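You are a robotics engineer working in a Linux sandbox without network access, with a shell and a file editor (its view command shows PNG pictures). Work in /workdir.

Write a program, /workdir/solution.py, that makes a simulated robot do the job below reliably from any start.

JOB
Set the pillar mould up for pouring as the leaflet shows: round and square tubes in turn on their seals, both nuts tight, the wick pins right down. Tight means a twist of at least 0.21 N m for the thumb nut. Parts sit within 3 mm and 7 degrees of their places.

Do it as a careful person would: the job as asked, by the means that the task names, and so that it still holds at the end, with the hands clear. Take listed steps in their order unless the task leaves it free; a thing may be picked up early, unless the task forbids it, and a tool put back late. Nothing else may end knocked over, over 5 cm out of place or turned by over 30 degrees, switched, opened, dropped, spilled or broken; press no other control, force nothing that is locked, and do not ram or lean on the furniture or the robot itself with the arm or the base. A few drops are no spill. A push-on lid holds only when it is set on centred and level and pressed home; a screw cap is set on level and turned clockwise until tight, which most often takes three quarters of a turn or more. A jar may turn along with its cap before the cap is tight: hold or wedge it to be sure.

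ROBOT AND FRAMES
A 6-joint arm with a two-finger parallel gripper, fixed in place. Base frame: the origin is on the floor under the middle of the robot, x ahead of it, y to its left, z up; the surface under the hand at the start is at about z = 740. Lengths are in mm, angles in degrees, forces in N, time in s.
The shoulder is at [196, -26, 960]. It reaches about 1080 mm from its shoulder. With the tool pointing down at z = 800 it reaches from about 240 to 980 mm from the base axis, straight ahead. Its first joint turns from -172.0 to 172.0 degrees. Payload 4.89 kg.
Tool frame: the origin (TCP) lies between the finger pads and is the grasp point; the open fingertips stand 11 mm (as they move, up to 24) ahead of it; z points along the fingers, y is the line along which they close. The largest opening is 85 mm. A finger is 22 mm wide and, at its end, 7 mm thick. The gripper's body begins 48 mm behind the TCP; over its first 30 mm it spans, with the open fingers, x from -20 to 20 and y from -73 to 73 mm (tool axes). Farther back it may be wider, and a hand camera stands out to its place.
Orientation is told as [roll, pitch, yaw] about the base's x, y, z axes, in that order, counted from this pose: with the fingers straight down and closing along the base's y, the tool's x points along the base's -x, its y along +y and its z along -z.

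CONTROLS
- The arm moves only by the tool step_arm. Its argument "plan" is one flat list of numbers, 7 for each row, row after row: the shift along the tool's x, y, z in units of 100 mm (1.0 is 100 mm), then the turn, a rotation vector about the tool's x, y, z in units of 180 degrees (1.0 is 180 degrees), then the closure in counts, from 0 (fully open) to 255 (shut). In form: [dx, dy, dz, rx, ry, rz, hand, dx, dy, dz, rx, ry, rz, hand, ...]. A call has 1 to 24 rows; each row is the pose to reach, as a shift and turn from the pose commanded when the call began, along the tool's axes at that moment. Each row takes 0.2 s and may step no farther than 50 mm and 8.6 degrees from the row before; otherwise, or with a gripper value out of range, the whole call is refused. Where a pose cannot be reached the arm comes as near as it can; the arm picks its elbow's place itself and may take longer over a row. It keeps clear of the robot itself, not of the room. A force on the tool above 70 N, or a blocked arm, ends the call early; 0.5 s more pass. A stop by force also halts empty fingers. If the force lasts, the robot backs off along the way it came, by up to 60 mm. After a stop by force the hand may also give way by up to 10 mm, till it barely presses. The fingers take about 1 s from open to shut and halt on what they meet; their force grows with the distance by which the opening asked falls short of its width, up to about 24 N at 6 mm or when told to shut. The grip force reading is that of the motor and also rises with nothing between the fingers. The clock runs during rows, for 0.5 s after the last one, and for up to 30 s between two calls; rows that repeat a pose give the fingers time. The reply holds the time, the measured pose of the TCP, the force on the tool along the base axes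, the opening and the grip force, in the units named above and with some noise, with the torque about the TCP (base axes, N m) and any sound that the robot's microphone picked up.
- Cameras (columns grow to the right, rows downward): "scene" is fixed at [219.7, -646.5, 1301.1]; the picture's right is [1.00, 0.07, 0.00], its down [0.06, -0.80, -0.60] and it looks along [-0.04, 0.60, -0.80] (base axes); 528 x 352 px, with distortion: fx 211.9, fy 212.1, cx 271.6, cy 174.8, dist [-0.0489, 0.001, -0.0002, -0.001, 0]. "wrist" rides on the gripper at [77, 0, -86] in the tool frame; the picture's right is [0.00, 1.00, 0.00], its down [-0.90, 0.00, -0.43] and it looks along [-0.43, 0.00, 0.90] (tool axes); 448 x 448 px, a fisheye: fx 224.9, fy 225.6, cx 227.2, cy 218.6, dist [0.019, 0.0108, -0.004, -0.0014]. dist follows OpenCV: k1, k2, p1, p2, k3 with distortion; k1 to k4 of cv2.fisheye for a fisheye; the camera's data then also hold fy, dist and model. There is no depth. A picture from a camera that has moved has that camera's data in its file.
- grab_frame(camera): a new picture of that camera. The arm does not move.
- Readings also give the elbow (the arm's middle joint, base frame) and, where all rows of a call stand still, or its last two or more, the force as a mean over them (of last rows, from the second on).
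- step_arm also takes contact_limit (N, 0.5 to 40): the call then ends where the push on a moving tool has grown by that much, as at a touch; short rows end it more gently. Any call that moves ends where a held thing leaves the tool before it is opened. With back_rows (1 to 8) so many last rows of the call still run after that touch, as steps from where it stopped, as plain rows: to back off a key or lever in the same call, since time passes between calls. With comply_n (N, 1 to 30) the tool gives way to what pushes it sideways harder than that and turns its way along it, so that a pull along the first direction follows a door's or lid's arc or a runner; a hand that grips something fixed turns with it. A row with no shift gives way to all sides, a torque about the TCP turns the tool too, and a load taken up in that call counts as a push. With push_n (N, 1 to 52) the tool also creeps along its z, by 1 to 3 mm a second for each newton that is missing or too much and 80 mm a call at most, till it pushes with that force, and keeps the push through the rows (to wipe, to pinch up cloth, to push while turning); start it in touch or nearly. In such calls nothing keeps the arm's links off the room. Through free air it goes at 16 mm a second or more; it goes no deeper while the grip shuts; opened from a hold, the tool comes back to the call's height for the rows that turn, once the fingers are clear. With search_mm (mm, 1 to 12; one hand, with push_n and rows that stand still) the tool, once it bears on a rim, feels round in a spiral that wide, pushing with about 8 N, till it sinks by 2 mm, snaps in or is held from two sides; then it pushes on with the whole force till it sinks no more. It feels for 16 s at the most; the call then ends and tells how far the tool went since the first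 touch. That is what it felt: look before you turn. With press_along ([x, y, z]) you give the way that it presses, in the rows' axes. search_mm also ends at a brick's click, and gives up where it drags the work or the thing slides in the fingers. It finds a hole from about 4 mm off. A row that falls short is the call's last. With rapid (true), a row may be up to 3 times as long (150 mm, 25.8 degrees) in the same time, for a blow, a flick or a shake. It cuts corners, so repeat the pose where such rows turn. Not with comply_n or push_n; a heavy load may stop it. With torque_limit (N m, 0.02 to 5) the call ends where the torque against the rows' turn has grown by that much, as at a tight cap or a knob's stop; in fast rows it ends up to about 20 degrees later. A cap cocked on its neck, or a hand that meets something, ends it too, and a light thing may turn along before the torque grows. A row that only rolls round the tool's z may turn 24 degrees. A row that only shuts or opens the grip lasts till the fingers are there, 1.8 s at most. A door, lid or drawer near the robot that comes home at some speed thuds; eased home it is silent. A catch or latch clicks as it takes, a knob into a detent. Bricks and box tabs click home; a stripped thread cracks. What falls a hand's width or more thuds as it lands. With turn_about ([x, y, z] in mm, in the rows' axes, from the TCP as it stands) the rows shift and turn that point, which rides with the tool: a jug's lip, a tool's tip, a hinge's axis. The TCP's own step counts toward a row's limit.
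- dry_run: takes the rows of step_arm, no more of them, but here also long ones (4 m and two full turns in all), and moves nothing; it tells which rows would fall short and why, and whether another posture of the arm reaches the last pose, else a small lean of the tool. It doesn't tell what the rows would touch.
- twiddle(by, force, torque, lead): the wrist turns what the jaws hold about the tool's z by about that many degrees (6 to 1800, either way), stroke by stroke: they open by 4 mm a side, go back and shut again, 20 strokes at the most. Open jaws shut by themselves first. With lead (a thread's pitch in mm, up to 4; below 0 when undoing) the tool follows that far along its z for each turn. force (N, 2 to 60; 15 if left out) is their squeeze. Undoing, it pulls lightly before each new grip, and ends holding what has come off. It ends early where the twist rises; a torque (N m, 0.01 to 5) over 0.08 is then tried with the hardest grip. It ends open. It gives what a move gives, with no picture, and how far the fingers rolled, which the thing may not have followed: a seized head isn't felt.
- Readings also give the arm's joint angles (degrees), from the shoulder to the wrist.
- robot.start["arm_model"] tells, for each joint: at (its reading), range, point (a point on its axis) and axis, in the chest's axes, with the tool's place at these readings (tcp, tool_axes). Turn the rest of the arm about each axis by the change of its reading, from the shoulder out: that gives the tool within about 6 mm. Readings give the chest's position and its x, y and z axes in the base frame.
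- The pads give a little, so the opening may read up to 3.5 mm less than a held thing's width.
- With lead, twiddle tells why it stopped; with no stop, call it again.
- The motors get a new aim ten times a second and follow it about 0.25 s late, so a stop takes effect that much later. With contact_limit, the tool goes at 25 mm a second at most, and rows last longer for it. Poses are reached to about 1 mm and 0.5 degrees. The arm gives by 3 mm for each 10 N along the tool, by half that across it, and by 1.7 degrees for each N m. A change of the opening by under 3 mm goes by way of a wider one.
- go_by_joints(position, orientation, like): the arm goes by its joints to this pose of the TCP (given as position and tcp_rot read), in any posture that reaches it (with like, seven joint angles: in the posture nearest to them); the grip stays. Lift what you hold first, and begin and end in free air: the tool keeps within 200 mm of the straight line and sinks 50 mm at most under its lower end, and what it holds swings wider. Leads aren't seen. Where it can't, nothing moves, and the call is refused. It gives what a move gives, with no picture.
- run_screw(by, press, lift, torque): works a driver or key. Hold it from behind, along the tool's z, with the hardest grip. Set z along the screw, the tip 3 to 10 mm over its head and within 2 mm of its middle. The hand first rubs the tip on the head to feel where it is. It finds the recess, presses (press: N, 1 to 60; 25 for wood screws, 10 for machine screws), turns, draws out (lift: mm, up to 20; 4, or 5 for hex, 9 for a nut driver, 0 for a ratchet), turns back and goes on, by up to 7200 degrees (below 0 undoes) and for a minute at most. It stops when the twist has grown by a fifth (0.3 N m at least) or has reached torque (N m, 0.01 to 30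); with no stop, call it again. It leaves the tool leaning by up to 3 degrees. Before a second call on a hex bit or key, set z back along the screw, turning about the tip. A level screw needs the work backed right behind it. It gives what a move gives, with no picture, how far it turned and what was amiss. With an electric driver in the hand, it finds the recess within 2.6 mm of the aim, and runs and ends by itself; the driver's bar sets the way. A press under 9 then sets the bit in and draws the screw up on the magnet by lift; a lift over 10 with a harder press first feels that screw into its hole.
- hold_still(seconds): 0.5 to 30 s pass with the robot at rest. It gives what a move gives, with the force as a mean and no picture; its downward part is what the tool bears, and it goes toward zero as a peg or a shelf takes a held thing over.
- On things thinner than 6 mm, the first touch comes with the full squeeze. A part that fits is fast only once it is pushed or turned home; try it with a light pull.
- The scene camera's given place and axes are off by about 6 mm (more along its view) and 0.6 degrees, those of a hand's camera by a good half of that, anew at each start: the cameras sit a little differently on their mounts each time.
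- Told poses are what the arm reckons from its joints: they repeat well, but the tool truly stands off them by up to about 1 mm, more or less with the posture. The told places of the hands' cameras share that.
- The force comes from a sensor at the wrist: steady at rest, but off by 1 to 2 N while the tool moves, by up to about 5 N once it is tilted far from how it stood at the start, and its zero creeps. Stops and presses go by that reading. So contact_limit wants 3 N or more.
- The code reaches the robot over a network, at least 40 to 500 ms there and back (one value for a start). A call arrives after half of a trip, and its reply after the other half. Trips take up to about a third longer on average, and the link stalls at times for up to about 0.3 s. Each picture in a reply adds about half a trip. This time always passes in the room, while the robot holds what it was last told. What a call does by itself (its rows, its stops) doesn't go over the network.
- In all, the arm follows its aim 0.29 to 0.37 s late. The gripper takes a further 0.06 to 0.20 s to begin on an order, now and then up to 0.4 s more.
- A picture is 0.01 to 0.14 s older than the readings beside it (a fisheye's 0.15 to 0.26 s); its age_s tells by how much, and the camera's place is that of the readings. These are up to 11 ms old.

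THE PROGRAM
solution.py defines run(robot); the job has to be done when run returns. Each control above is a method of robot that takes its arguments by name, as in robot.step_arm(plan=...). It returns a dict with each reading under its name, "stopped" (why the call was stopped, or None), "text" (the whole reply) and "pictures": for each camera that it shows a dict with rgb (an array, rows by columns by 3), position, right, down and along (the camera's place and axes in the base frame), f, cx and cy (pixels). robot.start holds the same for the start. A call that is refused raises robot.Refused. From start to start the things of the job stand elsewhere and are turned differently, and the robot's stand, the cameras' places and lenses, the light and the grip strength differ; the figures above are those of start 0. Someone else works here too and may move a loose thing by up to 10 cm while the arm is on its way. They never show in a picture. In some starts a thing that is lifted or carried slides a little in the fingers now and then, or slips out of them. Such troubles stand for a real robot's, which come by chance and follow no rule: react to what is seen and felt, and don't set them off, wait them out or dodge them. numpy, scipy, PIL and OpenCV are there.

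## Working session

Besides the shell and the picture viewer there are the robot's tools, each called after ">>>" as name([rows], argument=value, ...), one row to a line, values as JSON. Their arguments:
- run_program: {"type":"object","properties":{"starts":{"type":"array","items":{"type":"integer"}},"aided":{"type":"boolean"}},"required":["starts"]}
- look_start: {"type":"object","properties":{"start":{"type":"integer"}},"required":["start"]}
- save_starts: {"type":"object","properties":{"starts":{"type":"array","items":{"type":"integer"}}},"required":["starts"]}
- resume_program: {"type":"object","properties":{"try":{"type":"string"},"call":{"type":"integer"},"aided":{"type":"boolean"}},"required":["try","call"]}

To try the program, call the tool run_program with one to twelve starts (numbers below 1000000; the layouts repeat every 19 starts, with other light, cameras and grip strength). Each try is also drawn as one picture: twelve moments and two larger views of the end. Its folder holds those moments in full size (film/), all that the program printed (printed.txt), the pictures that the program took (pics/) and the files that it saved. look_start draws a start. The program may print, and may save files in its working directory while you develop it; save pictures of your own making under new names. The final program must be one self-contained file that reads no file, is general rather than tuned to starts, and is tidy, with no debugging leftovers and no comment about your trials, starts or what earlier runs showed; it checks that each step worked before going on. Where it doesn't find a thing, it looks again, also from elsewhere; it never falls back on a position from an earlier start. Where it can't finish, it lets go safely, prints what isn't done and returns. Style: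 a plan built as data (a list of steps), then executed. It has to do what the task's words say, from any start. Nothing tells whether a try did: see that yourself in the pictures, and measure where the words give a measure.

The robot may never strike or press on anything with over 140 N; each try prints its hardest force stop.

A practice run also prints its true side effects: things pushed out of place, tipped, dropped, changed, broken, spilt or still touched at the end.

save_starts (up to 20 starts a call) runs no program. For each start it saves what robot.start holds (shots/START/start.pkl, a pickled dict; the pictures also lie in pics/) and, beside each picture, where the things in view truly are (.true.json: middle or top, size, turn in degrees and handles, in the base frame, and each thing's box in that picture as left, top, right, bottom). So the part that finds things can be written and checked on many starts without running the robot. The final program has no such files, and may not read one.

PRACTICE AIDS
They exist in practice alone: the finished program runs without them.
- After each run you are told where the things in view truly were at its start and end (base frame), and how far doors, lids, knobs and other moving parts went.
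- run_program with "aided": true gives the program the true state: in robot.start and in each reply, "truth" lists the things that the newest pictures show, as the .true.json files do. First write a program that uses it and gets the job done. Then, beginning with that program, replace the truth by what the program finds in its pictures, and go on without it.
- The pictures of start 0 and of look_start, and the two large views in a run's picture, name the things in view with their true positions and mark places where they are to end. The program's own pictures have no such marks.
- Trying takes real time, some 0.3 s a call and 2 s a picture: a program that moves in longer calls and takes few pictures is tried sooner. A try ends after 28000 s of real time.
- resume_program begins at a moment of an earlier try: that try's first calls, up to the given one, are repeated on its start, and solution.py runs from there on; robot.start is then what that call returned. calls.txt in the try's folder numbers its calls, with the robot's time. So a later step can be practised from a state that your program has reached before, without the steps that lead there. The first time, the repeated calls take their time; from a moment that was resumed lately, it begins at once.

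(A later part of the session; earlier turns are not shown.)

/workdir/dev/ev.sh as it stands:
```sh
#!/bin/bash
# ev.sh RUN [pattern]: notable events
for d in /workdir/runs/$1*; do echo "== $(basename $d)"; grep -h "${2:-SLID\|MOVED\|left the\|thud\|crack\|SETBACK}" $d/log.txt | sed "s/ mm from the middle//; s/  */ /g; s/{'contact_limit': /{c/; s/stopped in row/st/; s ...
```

>>> run_program(starts=[3,7,8,10,14,15], aided=true)

```text
start 3: the program ran to its end; ended at 894 s after 446 calls; force stops 0; side effects: none; picture: runs/021_start3/film.png
truly, at the start (base frame, mm): mould base middle [639.0, -459.0, 800.0], turned -132.0 degrees; round mould seal middle [667.0, -162.0, 750.0], turned -151.0 degrees; round mould tube middle [759.0, -88.0, 772.0], turned 59.0 degrees; wick pin middle [375.0, -610.0, 799.0], turned -139.0 degrees; square mould seal middle [580.0, -365.0, 750.0], turned 153.0 degrees; square mould tube middle [657.0, -325.0, 772.0], turned -137.0 degrees; wick pin middle [402.0, -644.0, 799.0], turned -139.0 degrees; round mould seal middle [353.0, -445.0, 750.0], turned -69.0 degrees; round mould tube middle [842.0, -179.0, 772.0], turned 53.0 degrees; wick pin middle [434.0, -678.0, 799.0], turned -139.0 degrees; square mould seal middle [461.0, -455.0, 750.0], turned 158.0 degrees; square mould tube middle [964.0, -437.0, 772.0], turned 143.0 degrees; wick pin middle [461.0, -711.0, 799.0], turned -139.0 degrees; round mould seal middle [483.0, -306.0, 750.0], turned 38.0 degrees; round mould tube middle [786.0, -262.0, 772.0], turned -115.0 degrees; wick pin middle [492.0, -744.0, 799.0], turned -139.0 degrees
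truly, at the end (base frame, mm): mould base middle [639.0, -459.0, 800.0], turned -132.0 degrees; round mould seal middle [639.0, -459.0, 764.0], turned -132.0 degrees; round mould tube middle [717.0, -373.0, 799.0], turned 17.0 degrees; wick pin middle [639.0, -459.0, 811.0], turned -117.0 degrees; square mould seal middle [600.0, -502.0, 764.0], turned 138.0 degrees; square mould tube middle [600.0, -502.0, 799.0], turned -132.0 degrees; wick pin middle [561.0, -546.0, 811.0], turned -102.0 degrees; round mould seal middle [716.0, -373.0, 764.0], turned -43.0 degrees; round mould tube middle [639.0, -459.0, 799.0], turned 26.0 degrees; wick pin middle [600.0, -502.0, 811.0], turned -117.0 degrees; square mould seal middle [678.0, -416.0, 764.0], turned -132.0 degrees; square mould tube middle [678.0, -416.0, 799.0], turned 48.0 degrees; wick pin middle [678.0, -416.0, 811.0], turned -117.0 degrees; round mould seal middle [561.0, -545.0, 764.0], turned 48.0 degrees; round mould tube middle [562.0, -545.0, 799.0], turned -123.0 degrees; wick pin middle [716.0, -373.0, 811.0], turned -143.0 degrees
fit the seals: the round seal is not between the fingers
put the nuts on: let go
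fit the wick pins: let go
The mould is set up.
sim 894 real 1223 calls 446 views 109

start 7: the program ran to its end; ended at 1012 s after 430 calls; force stops 0; side effects: none; picture: runs/021_start7/film.png
truly, at the start (base frame, mm): mould base middle [652.0, -367.0, 800.0], turned -140.0 degrees; round mould seal middle [709.0, -150.0, 750.0], turned -35.0 degrees; round mould tube middle [768.0, -111.0, 772.0], turned -130.0 degrees; wick pin middle [340.0, -517.0, 799.0], turned -139.0 degrees; square mould seal middle [633.0, -229.0, 750.0], turned -94.0 degrees; square mould tube middle [807.0, -193.0, 772.0], turned -130.0 degrees; wick pin middle [367.0, -550.0, 799.0], turned -139.0 degrees; round mould seal middle [503.0, -351.0, 750.0], turned 36.0 degrees; round mould tube middle [899.0, -217.0, 772.0], turned 20.0 degrees; wick pin middle [399.0, -584.0, 799.0], turned -139.0 degrees; square mould seal middle [420.0, -387.0, 750.0], turned 26.0 degrees; square mould tube middle [1045.0, -260.0, 772.0], turned 152.0 degrees; wick pin middle [426.0, -618.0, 799.0], turned -139.0 degrees; round mould seal middle [549.0, -280.0, 750.0], turned -89.0 degrees; round mould tube middle [801.0, -402.0, 772.0], turned -147.0 degrees; wick pin middle [457.0, -651.0, 799.0], turned -139.0 degrees
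truly, at the end (base frame, mm): mould base middle [652.0, -367.0, 800.0], turned -140.0 degrees; round mould tube middle [652.0, -368.0, 799.0], turned -165.0 degrees; wick pin middle [652.0, -367.0, 811.0], turned -111.0 degrees; square mould seal middle [607.0, -405.0, 764.0], turned -50.0 degrees; square mould tube middle [607.0, -405.0, 799.0], turned -141.0 degrees; wick pin middle [452.0, -446.0, 745.0], turned 168.0 degrees; round mould seal middle [562.0, -442.0, 764.0], turned 40.0 degrees; round mould tube middle [741.0, -293.0, 799.0], turned 0.0 degrees; wick pin middle [541.0, -525.0, 745.0], turned -58.0 degrees; square mould tube middle [696.0, -331.0, 799.0], turned -140.0 degrees; wick pin middle [563.0, -441.0, 811.0], turned -126.0 degrees; round mould seal middle [652.0, -368.0, 764.0], turned -50.0 degrees; round mould tube middle [562.0, -442.0, 799.0], turned -137.0 degrees; wick pin middle [608.0, -404.0, 811.0], turned -125.0 degrees; clamp bar middle [652.0, -367.0, 839.0], turned 40.0 degrees; thumb nut middle [772.0, -268.0, 861.0], turned -36.0 degrees
fit the seals: the square seal is not between the fingers
fit the seals: let go
fit the tubes: let go
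fit the tubes: let go
fit the wick pins: let go
fit the wick pins: let go
fit the wick pins: the wick pin is not between the fingers
fit the wick pins: the wick pin is not between the fingers
fit the wick pins: the wick pin is not between the fingers
fit the wick pins: the wick pin is not between the fingers
Not done: fit the wick pins; press the wick pins down; take the hand away
sim 1012 real 1239 calls 430 views 116

start 8: the program ran to its end; ended at 1982 s after 737 calls; force stops 0; side effects: gang pin on the floor; picture: runs/021_start8/film.png
truly, at the start (base frame, mm): mould base middle [661.0, -379.0, 800.0], turned -142.0 degrees; round mould seal middle [658.0, -168.0, 750.0], turned -136.0 degrees; round mould tube middle [755.0, -148.0, 772.0], turned -127.0 degrees; wick pin middle [363.0, -559.0, 799.0], turned -130.0 degrees; square mould seal middle [607.0, -244.0, 750.0], turned 159.0 degrees; square mould tube middle [818.0, -200.0, 772.0], turned -140.0 degrees; wick pin middle [395.0, -588.0, 799.0], turned -130.0 degrees; round mould seal middle [496.0, -367.0, 750.0], turned 3.0 degrees; round mould tube middle [908.0, -140.0, 772.0], turned 40.0 degrees; wick pin middle [431.0, -617.0, 799.0], turned -130.0 degrees; square mould seal middle [380.0, -449.0, 750.0], turned 35.0 degrees; square mould tube middle [1014.0, -286.0, 772.0], turned 81.0 degrees; wick pin middle [463.0, -646.0, 799.0], turned -130.0 degrees; round mould seal middle [520.0, -278.0, 750.0], turned 141.0 degrees; round mould tube middle [875.0, -259.0, 772.0], turned -113.0 degrees; wick pin middle [499.0, -674.0, 799.0], turned -130.0 degrees
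truly, at the end (base frame, mm): mould base middle [661.0, -379.0, 800.0], turned -142.0 degrees; round mould seal middle [752.0, -307.0, 764.0], turned -142.0 degrees; round mould tube middle [661.0, -379.0, 799.0], turned -151.0 degrees; square mould tube middle [615.0, -414.0, 799.0], turned -142.0 degrees; wick pin middle [707.0, -343.0, 811.0], turned -97.0 degrees; round mould seal middle [661.0, -379.0, 764.0], turned 38.0 degrees; round mould tube middle [753.0, -307.0, 799.0], turned 18.0 degrees; wick pin middle [615.0, -414.0, 811.0], turned -111.0 degrees; square mould seal middle [707.0, -343.0, 764.0], turned 128.0 degrees; square mould tube middle [707.0, -344.0, 799.0], turned 128.0 degrees; wick pin middle [569.0, -451.0, 811.0], turned -86.0 degrees; round mould seal middle [569.0, -450.0, 764.0], turned 128.0 degrees; round mould tube middle [570.0, -450.0, 799.0], turned -120.0 degrees; wick pin middle [661.0, -379.0, 811.0], turned -112.0 degrees; clamp bar middle [661.0, -379.0, 839.0], turned -142.0 degrees; thumb nut middle [538.0, -475.0, 861.0], turned 21.0 degrees
fit the seals: the square seal is not between the fingers
fit the seals: let go
fit the tubes: let go
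put the nuts on: let go
fit the wick pins: let go
fit the wick pins: no wick pin is to be seen where the hand can take it
fit the wick pins: no wick pin is to be seen where the hand can take it
fit the wick pins: no wick pin is to be seen where the hand can take it
Not done: fit the wick pins; press the wick pins down; take the hand away
sim 1981 real 2711 calls 737 views 272

start 10: the program ran to its end; ended at 1022 s after 367 calls; force stops 0; side effects: none; picture: runs/021_start10/film.png
truly, at the start (base frame, mm): mould base middle [694.0, -455.0, 800.0], turned -142.0 degrees; round mould seal middle [717.0, -257.0, 750.0], turned -143.0 degrees; round mould tube middle [886.0, -165.0, 772.0], turned -65.0 degrees; wick pin middle [441.0, -576.0, 799.0], turned -139.0 degrees; square mould seal middle [641.0, -214.0, 750.0], turned 109.0 degrees; square mould tube middle [825.0, -232.0, 772.0], turned -163.0 degrees; wick pin middle [468.0, -610.0, 799.0], turned -139.0 degrees; round mould seal middle [549.0, -344.0, 750.0], turned -102.0 degrees; round mould tube middle [950.0, -235.0, 772.0], turned 101.0 degrees; wick pin middle [499.0, -644.0, 799.0], turned -139.0 degrees; square mould seal middle [449.0, -402.0, 750.0], turned -56.0 degrees; square mould tube middle [1021.0, -294.0, 772.0], turned 91.0 degrees; wick pin middle [526.0, -678.0, 799.0], turned -139.0 degrees; round mould seal middle [642.0, -364.0, 750.0], turned 67.0 degrees; round mould tube middle [879.0, -285.0, 772.0], turned -20.0 degrees; wick pin middle [557.0, -711.0, 799.0], turned -139.0 degrees
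truly, at the end (base frame, mm): mould base middle [694.0, -456.0, 800.0], turned -142.0 degrees; round mould seal middle [786.0, -384.0, 764.0], turned -142.0 degrees; round mould tube middle [694.0, -456.0, 799.0], turned -84.0 degrees; wick pin middle [441.0, -576.0, 799.0], turned -139.0 degrees; square mould seal middle [740.0, -420.0, 764.0], turned 128.0 degrees; square mould tube middle [649.0, -491.0, 799.0], turned -142.0 degrees; wick pin middle [468.0, -610.0, 799.0], turned -139.0 degrees; round mould seal middle [694.0, -456.0, 764.0], turned -52.0 degrees; round mould tube middle [786.0, -384.0, 799.0], turned 79.0 degrees; wick pin middle [499.0, -644.0, 799.0], turned -139.0 degrees; square mould seal middle [649.0, -491.0, 764.0], turned -52.0 degrees; square mould tube middle [740.0, -419.0, 799.0], turned 128.0 degrees; wick pin middle [526.0, -678.0, 799.0], turned -139.0 degrees; round mould seal middle [603.0, -527.0, 764.0], turned 38.0 degrees; round mould tube middle [603.0, -527.0, 799.0], turned -60.0 degrees; wick pin middle [557.0, -711.0, 799.0], turned -139.0 degrees
fit the seals: the round seal is askew in the fingers
fit the seals: let go
fit the tubes: let go
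fit the tubes: stopped in row 8: the held thing left the tool; the commanded pose is now the measured one
fit the tubes: let go
fit the clamp bar: let go
fit the clamp bar: no clamp bar is to be seen where the hand can take it
fit the clamp bar: no clamp bar is to be seen where the hand can take it
fit the clamp bar: no clamp bar is to be seen where the hand can take it
Not done: fit the clamp bar; put the nuts on; fit the wick pins; press the wick pins down; take the hand away
sim 1021 real 1542 calls 367 views 100

start 14: the program ran to its end; ended at 1161 s after 438 calls; force stops 0; side effects: none; picture: runs/021_start14/film.png
truly, at the start (base frame, mm): mould base middle [477.0, -338.0, 800.0], turned -137.0 degrees; round mould seal middle [492.0, -138.0, 750.0], turned 108.0 degrees; round mould tube middle [557.0, -37.0, 772.0], turned 58.0 degrees; wick pin middle [194.0, -470.0, 799.0], turned -141.0 degrees; square mould seal middle [455.0, -214.0, 750.0], turned 141.0 degrees; square mould tube middle [601.0, -130.0, 772.0], turned 157.0 degrees; wick pin middle [220.0, -505.0, 799.0], turned -141.0 degrees; round mould seal middle [326.0, -335.0, 750.0], turned 147.0 degrees; round mould tube middle [675.0, -176.0, 772.0], turned -119.0 degrees; wick pin middle [251.0, -540.0, 799.0], turned -141.0 degrees; square mould seal middle [201.0, -378.0, 750.0], turned -140.0 degrees; square mould tube middle [821.0, -372.0, 772.0], turned -9.0 degrees; wick pin middle [277.0, -574.0, 799.0], turned -141.0 degrees; round mould seal middle [363.0, -236.0, 750.0], turned 76.0 degrees; round mould tube middle [679.0, -279.0, 772.0], turned 65.0 degrees; wick pin middle [307.0, -608.0, 799.0], turned -141.0 degrees
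truly, at the end (base frame, mm): mould base middle [477.0, -338.0, 800.0], turned -137.0 degrees; round mould seal middle [561.0, -259.0, 764.0], turned 133.0 degrees; round mould tube middle [562.0, -259.0, 799.0], turned 26.0 degrees; wick pin middle [194.0, -470.0, 799.0], turned -141.0 degrees; square mould seal middle [434.0, -378.0, 764.0], turned 133.0 degrees; square mould tube middle [434.0, -377.0, 799.0], turned 133.0 degrees; wick pin middle [220.0, -505.0, 799.0], turned -141.0 degrees; round mould seal middle [477.0, -338.0, 764.0], turned -137.0 degrees; round mould tube middle [477.0, -338.0, 799.0], turned -150.0 degrees; wick pin middle [251.0, -540.0, 799.0], turned -141.0 degrees; square mould seal middle [519.0, -298.0, 764.0], turned 43.0 degrees; square mould tube middle [519.0, -299.0, 799.0], turned -47.0 degrees; wick pin middle [277.0, -574.0, 799.0], turned -141.0 degrees; round mould seal middle [392.0, -417.0, 764.0], turned 133.0 degrees; round mould tube middle [392.0, -417.0, 799.0], turned 63.0 degrees; wick pin middle [307.0, -608.0, 799.0], turned -141.0 degrees
fit the seals: let go
fit the seals: let go
fit the seals: the hand met something on its way to the square seal
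fit the tubes: let go
fit the tubes: let go
fit the tubes: stopped in row 7: the held thing left the tool; the commanded pose is now the measured one
fit the clamp bar: let go
fit the clamp bar: no clamp bar is to be seen where the hand can take it
fit the clamp bar: no clamp bar is to be seen where the hand can take it
fit the clamp bar: no clamp bar is to be seen where the hand can take it
Not done: fit the clamp bar; put the nuts on; fit the wick pins; press the wick pins down; take the hand away
sim 1161 real 1756 calls 438 views 122

start 15: the program ran to its end; ended at 1320 s after 601 calls; force stops 0; side effects: none; picture: runs/021_start15/film.png
truly, at the start (base frame, mm): mould base middle [664.0, -372.0, 800.0], turned -130.0 degrees; round mould seal middle [704.0, -162.0, 750.0], turned -43.0 degrees; round mould tube middle [806.0, -50.0, 772.0], turned 120.0 degrees; wick pin middle [430.0, -608.0, 799.0], turned -133.0 degrees; square mould seal middle [612.0, -197.0, 750.0], turned 62.0 degrees; square mould tube middle [801.0, -194.0, 772.0], turned -132.0 degrees; wick pin middle [460.0, -639.0, 799.0], turned -133.0 degrees; round mould seal middle [570.0, -326.0, 750.0], turned -146.0 degrees; round mould tube middle [859.0, -115.0, 772.0], turned -117.0 degrees; wick pin middle [495.0, -670.0, 799.0], turned -133.0 degrees; square mould seal middle [452.0, -421.0, 750.0], turned 94.0 degrees; square mould tube middle [955.0, -221.0, 772.0], turned -127.0 degrees; wick pin middle [525.0, -701.0, 799.0], turned -133.0 degrees; round mould seal middle [522.0, -261.0, 750.0], turned -11.0 degrees; round mould tube middle [877.0, -240.0, 772.0], turned -139.0 degrees; wick pin middle [559.0, -730.0, 799.0], turned -133.0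 degrees
truly, at the end (base frame, mm): mould base middle [664.0, -372.0, 800.0], turned -130.0 degrees; round mould seal middle [740.0, -283.0, 764.0], turned -40.0 degrees; round mould tube middle [740.0, -283.0, 799.0], turned 86.0 degrees; wick pin middle [589.0, -460.0, 811.0], turned -100.0 degrees; square mould seal middle [626.0, -416.0, 764.0], turned 48.0 degrees; square mould tube middle [626.0, -415.0, 799.0], turned -132.0 degrees; wick pin middle [740.0, -283.0, 811.0], turned -164.0 degrees; round mould seal middle [588.0, -460.0, 764.0], turned -131.0 degrees; round mould tube middle [664.0, -371.0, 799.0], turned -142.0 degrees; wick pin middle [702.0, -327.0, 811.0], turned -119.0 degrees; square mould seal middle [702.0, -328.0, 764.0], turned 139.0 degrees; square mould tube middle [702.0, -327.0, 799.0], turned -130.0 degrees; wick pin middle [627.0, -416.0, 811.0], turned -115.0 degrees; round mould seal middle [664.0, -372.0, 764.0], turned 50.0 degrees; round mould tube middle [589.0, -459.0, 799.0], turned -149.0 degrees; wick pin middle [664.0, -371.0, 811.0], turned -115.0 degrees
fit the tubes: let go
fit the tubes: let go
put the nuts on: let go
fit the wick pins: stopped in row 17: the held thing left the tool; the commanded pose is now the measured one
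fit the wick pins: let go
The mould is set up.
sim 1320 real 1879 calls 601 views 172
```

```bash
cd /workdir; rm -rf src_017; cp -r src src_021; cat > dev/ev2.sh <<'EOF'
#!/bin/bash
/workdir/dev/ev.sh $1 "MOVED\|left the\|crack\|SETBACK\|FALLEN\|SPOT\|INJECT" 135 | grep -v "SETBACK st\|SETBACK let go" | sed 's/array//; s/true-est/te/; s/; the commanded.*//; s/ is to be seen where.*//; s/\.[0-9] *\([], ]\)/\1/g' | awk '/None|SETBACK no/{n++; if(n>1) next} !/None|SETBACK no/{n=0} {print}'
EOF
chmod +x dev/ev2.sh; dev/ev2.sh 021
```

```text
== 021_start10
 172 SETBACK the round seal is askew in the fingers v22 0.57/0.59 [694, -451, 795]
 172 SPOT round seal [ 625. -350. 746] tilt 0 lean 0
 242 INJECT square seal [106 222 28]
 263 v30 FALLEN square seal (([ 640, -215, 746]), 0, 'te [-0 0 -0] tilt 0') 24s
 463 INJECT round tube [-0 -0 48]
 483 FALLEN into True 0.99/0.98 0.98/0.98 0.99/0.98
 500 SPOT square tube [ 850. -250. 772] tilt 0 lean 30
 532 #220 {} [831, -266, 847] gap 0 j6 -35 st 8: the held thing left the tool
 551 v58 FALLEN square tube (([ 845, -253. , 772]), 0, 'te [ 0 -0. -0] tilt 0') 42s
 603 INJECT square tube [83 32 48]
 608 SPOT square tube [ 650. -325. 772] tilt 0 lean 0
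 713 INJECT clamp bar [ 20 -51 105. ]
 732 FALLEN into False 0.91/0.53 0.25/0.71 0.23/0.73
 747 v76 FALLEN clamp bar (([ 742, -482, 747. ]), 0, '') 82s
 797 SPOT slide clamp bar [ 743 -482 747. ]
 840 v83 FALLEN clamp bar (([ 737, -484, 747. ]), 0, '') 83s
 840 SETBACK no clamp bar
 889 SPOT slide clamp bar [ 737 -485 747. ]
 909 #336 {c8} [617, -602, 764] gap 0 j6 -146 st 3: the held thing left the tool
 930 v90 FALLEN clamp bar (([ 742, -478, 747. ]), 0, '') 95s
 930 SETBACK no clamp bar
 979 SPOT slide clamp bar [ 742 -478 747. ]
1021 v97 FALLEN clamp bar (([ 752., -492., 747.]), 0, '') 85s
1021 SETBACK no clamp bar
== 021_start14
 124 INJECT round seal [-0 -0 42]
 141 FALLEN into False 0.94/0.86 0.97/0.75 0.96/0.76
 153 v23 FALLEN round seal (([ 476, -337, 762]), 6, 'te [-0 -0 -2] tilt 0') 22s
 187 SPOT round seal [ 400. -250. 746] tilt 0 lean 6
 248 INJECT square seal [-159 133 42]
 265 v35 FALLEN square seal (([ 215, -324, 754]), 180, 'te [ 0 -0 -0] tilt 180') 24s
 299 SETBACK the hand met something on its way to the square seal v38 0.99/0.97 [219, -317, 788]
 317 SPOT square seal [ 275. -325. 763.] tilt 90 lean 44
 343 v41 FALLEN square seal (([ 274, -325, 763. ]), 90, 'te [-0 0 0. ] tilt 90') 26s
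 382 SPOT square seal [ 300. -325. 746] tilt 0 lean 44
 479 INJECT round tube [ 61 -71 42]
 497 v57 FALLEN round tube (([ 570, -348. , 772]), 0, 'te [-0 -0. -0] tilt 0') 39s
 645 INJECT square tube [57 0 48]
 649 SPOT square tube [ 425. -225. 772] tilt 0 lean 10
 649 #285 {} [501, -274, 855] gap 10 j6 96 st 7: the held thing left the tool
 663 FALLEN into False 0.84/0.96 0.98/0.98 0.94/0.98
 676 v76 FALLEN square tube None 43s
 762 v82 FALLEN square tube (([ 517, -295, 801. ]), 6, 'te [-0 -0 1. ] tilt 6') 41s
 803 SPOT square tube [ 425. -225. 772] tilt 0 lean 6
 892 INJECT clamp bar [-13 -58 102. ]
 909 v98 FALLEN clamp bar (([ 507, -389, 747. ]), 0, '') 93s
 955 SPOT slide clamp bar [ 505 -390 747. ]
 992 v105 FALLEN clamp bar (([ 508, -385, 747. ]), 0, '') 82s
 992 SETBACK no clamp bar
1037 SPOT slide clamp bar [ 507 -386 747. ]
1077 v112 FALLEN clamp bar (([ 492, -393, 747. ]), 0, '') 78s
1077 SETBACK no clamp bar
1122 SPOT slide clamp bar [ 491 -394 747. ]
1160 v119 FALLEN clamp bar (([ 484, -398, 747. ]), 0, '') 82s
1160 SETBACK no clamp bar
== 021_start15
 234 INJECT square tube [-58 -0 48]
 250 FALLEN into True 0.96/0.98 0.94/0.98 0.98/0.98
 327 INJECT round tube [266 88. 42. ]
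 343 v49 FALLEN round tube (([ 769, -112. , 772]), 0, 'te [ 0 0. -0] tilt 0') 38s
 447 INJECT thumb nut [-181 9 133]
 462 FALLEN into False 0.61/0.98 0.09/0.98 0.06/0.98
 474 v64 FALLEN thumb nut (([ 561, -526, 754]), 90, '') 19s
 529 SPOT thumb nut [ 650. -575. 754] tilt 90 lean 38
 564 v73 FALLEN thumb nut None 13s
 588 v76 FALLEN thumb nut (([ 650. , -577, 754]), 90, '') 11s
 611 SPOT thumb nut [ 650. -575. 749] tilt 0 lean 60
 699 #344 {} [561, -545, 895] gap 0 j6 -89 st 17: the held thing left the tool
 717 v92 FALLEN wick pin None 18s
 738 v95 FALLEN wick pin (([ 576, -522, 759]), 83, 'te [-0 1 -2] tilt 78') 17s
 761 INJECT wick pin [-321 -63 52]
 777 v100 FALLEN wick pin (([ 624, -700, 744]), 88, 'te [-0 0 5] tilt 91') 10s
 864 SPOT wick pin [ 650. -575. 748] tilt 86 lean 12
 889 v113 FALLEN wick pin (([ 566, -518, 759]), 81, 'te [-0 0 -1] tilt 79') 16s
 914 SPOT slide wick pin [ 566 -518 759]
 950 v120 FALLEN wick pin (([ 648, -576, 747. ]), 98, 'te [ 4 -4 -8] tilt 87') 16s
 974 SPOT wick pin [ 650. -575. 748] tilt 86 lean 26
 998 v125 FALLEN wick pin None 12s
1021 v128 FALLEN wick pin (([ 648, -575, 746]), 88, 'te [ 0 -0 0] tilt 87') 13s
1124 v151 FALLEN wick pin None 13s
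1191 v160 FALLEN wick pin (([ 453, -510, 746]), 87, 'te [ 0 -0 0] tilt 87') 11s
1215 SPOT wick pin [ 450. -500. 748] tilt 86 lean 9
1242 v165 FALLEN wick pin (([ 450, -500, 747. ]), 86, 'te [-0 0 0] tilt 87') 14s
== 021_start3
 119 SETBACK the round seal is not between the fingers v21 0.00/0.00 [352, -443, 969]
 197 SPOT square tube [ 625. -300. 772] tilt 0 lean 0
 356 SPOT square tube [ 875. -350. 772] tilt 0 lean 30
 479 INJECT thumb nut [-210 57. 42]
 493 v66 FALLEN thumb nut (([ 455, -576, 749]), 0, '') 17s
 723 INJECT wick pin [ 79 -32 88]
 738 FALLEN into False 0.39/0.97 0.38/0.97 0.28/0.97
 751 v97 FALLEN wick pin (([ 817, -482. , 746]), 88, 'te [ 1 -0 0. ] tilt 87') 11s
 776 SPOT wick pin [ 775. -475. 748] tilt 86 lean 2
 799 v102 FALLEN wick pin (([ 775. , -475, 747]), 88, 'te [ 0 -0 -0] tilt 87') 11s
== 021_start7
 102 SETBACK the square seal is not between the fingers v17 0.00/0.00 [634, -228, 970]
 189 INJECT square seal [-191. 131 27]
 209 v28 FALLEN square seal (([ 420. , -387, 746]), 0, 'te [ 0. -0 -0] tilt 0') 24s
 322 INJECT round tube [-115 0 48. ]
 341 FALLEN into True 0.98/0.98 0.93/0.98 0.98/0.98
 364 INJECT square tube [23 29 47]
 370 SPOT square tube [ 575. -275. 772] tilt 0 lean 0
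 467 SPOT square tube [ 775. -150. 772] tilt 0 lean 30
 685 INJECT wick pin [-159 -53 41]
 705 v79 FALLEN wick pin (([ 505, -549, 746]), 88, 'te [-0 -0 0] tilt 87') 12s
 734 INJECT wick pin [-179 59 41]
 754 v84 FALLEN wick pin (([ 413. , -464, 746]), 88, 'te [ 0 -1. 0] tilt 87') 11s
 889 SETBACK the wick pin is not between the fingers v100 0.07/0.97 [404, -468, 767]
 905 v101 FALLEN wick pin (([ 413, -464, 747]), 86, 'te [-0 -1 0] tilt 87') 13s
 929 SETBACK the wick pin is not between the fingers v105 0.16/0.91 [404, -468, 767]
 945 v106 FALLEN wick pin (([ 413, -464, 746]), 86, 'te [-0 -0 1] tilt 87') 14s
 969 SETBACK the wick pin is not between the fingers v110 0.09/0.97 [404, -468, 767]
 985 v111 FALLEN wick pin (([ 413, -464, 746]), 90, 'te [-0 -1 -1] tilt 87') 14s
1009 SETBACK the wick pin is not between the fingers v115 0.10/0.97 [404, -468, 767]
== 021_start8
 153 SETBACK the square seal is not between the fingers v25 0.96/0.97 [380, -448, 969]
 177 INJECT square seal [58 0 48. ]
 195 FALLEN into True 0.95/0.76 0.98/0.75 0.91/0.76
 316 INJECT round tube [ 0 0 47]
 335 FALLEN into True 0.99/0.98 0.98/0.98 0.99/0.98
 349 SPOT square tube [ 850. -225. 772] tilt 0 lean 20
 477 INJECT thumb nut [-244 12 42. ]
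 495 v63 FALLEN thumb nut (([ 460, -518, 749]), 0, '') 15s
 735 INJECT wick pin [-16. 60 41]
 752 v92 FALLEN wick pin None 17s
```

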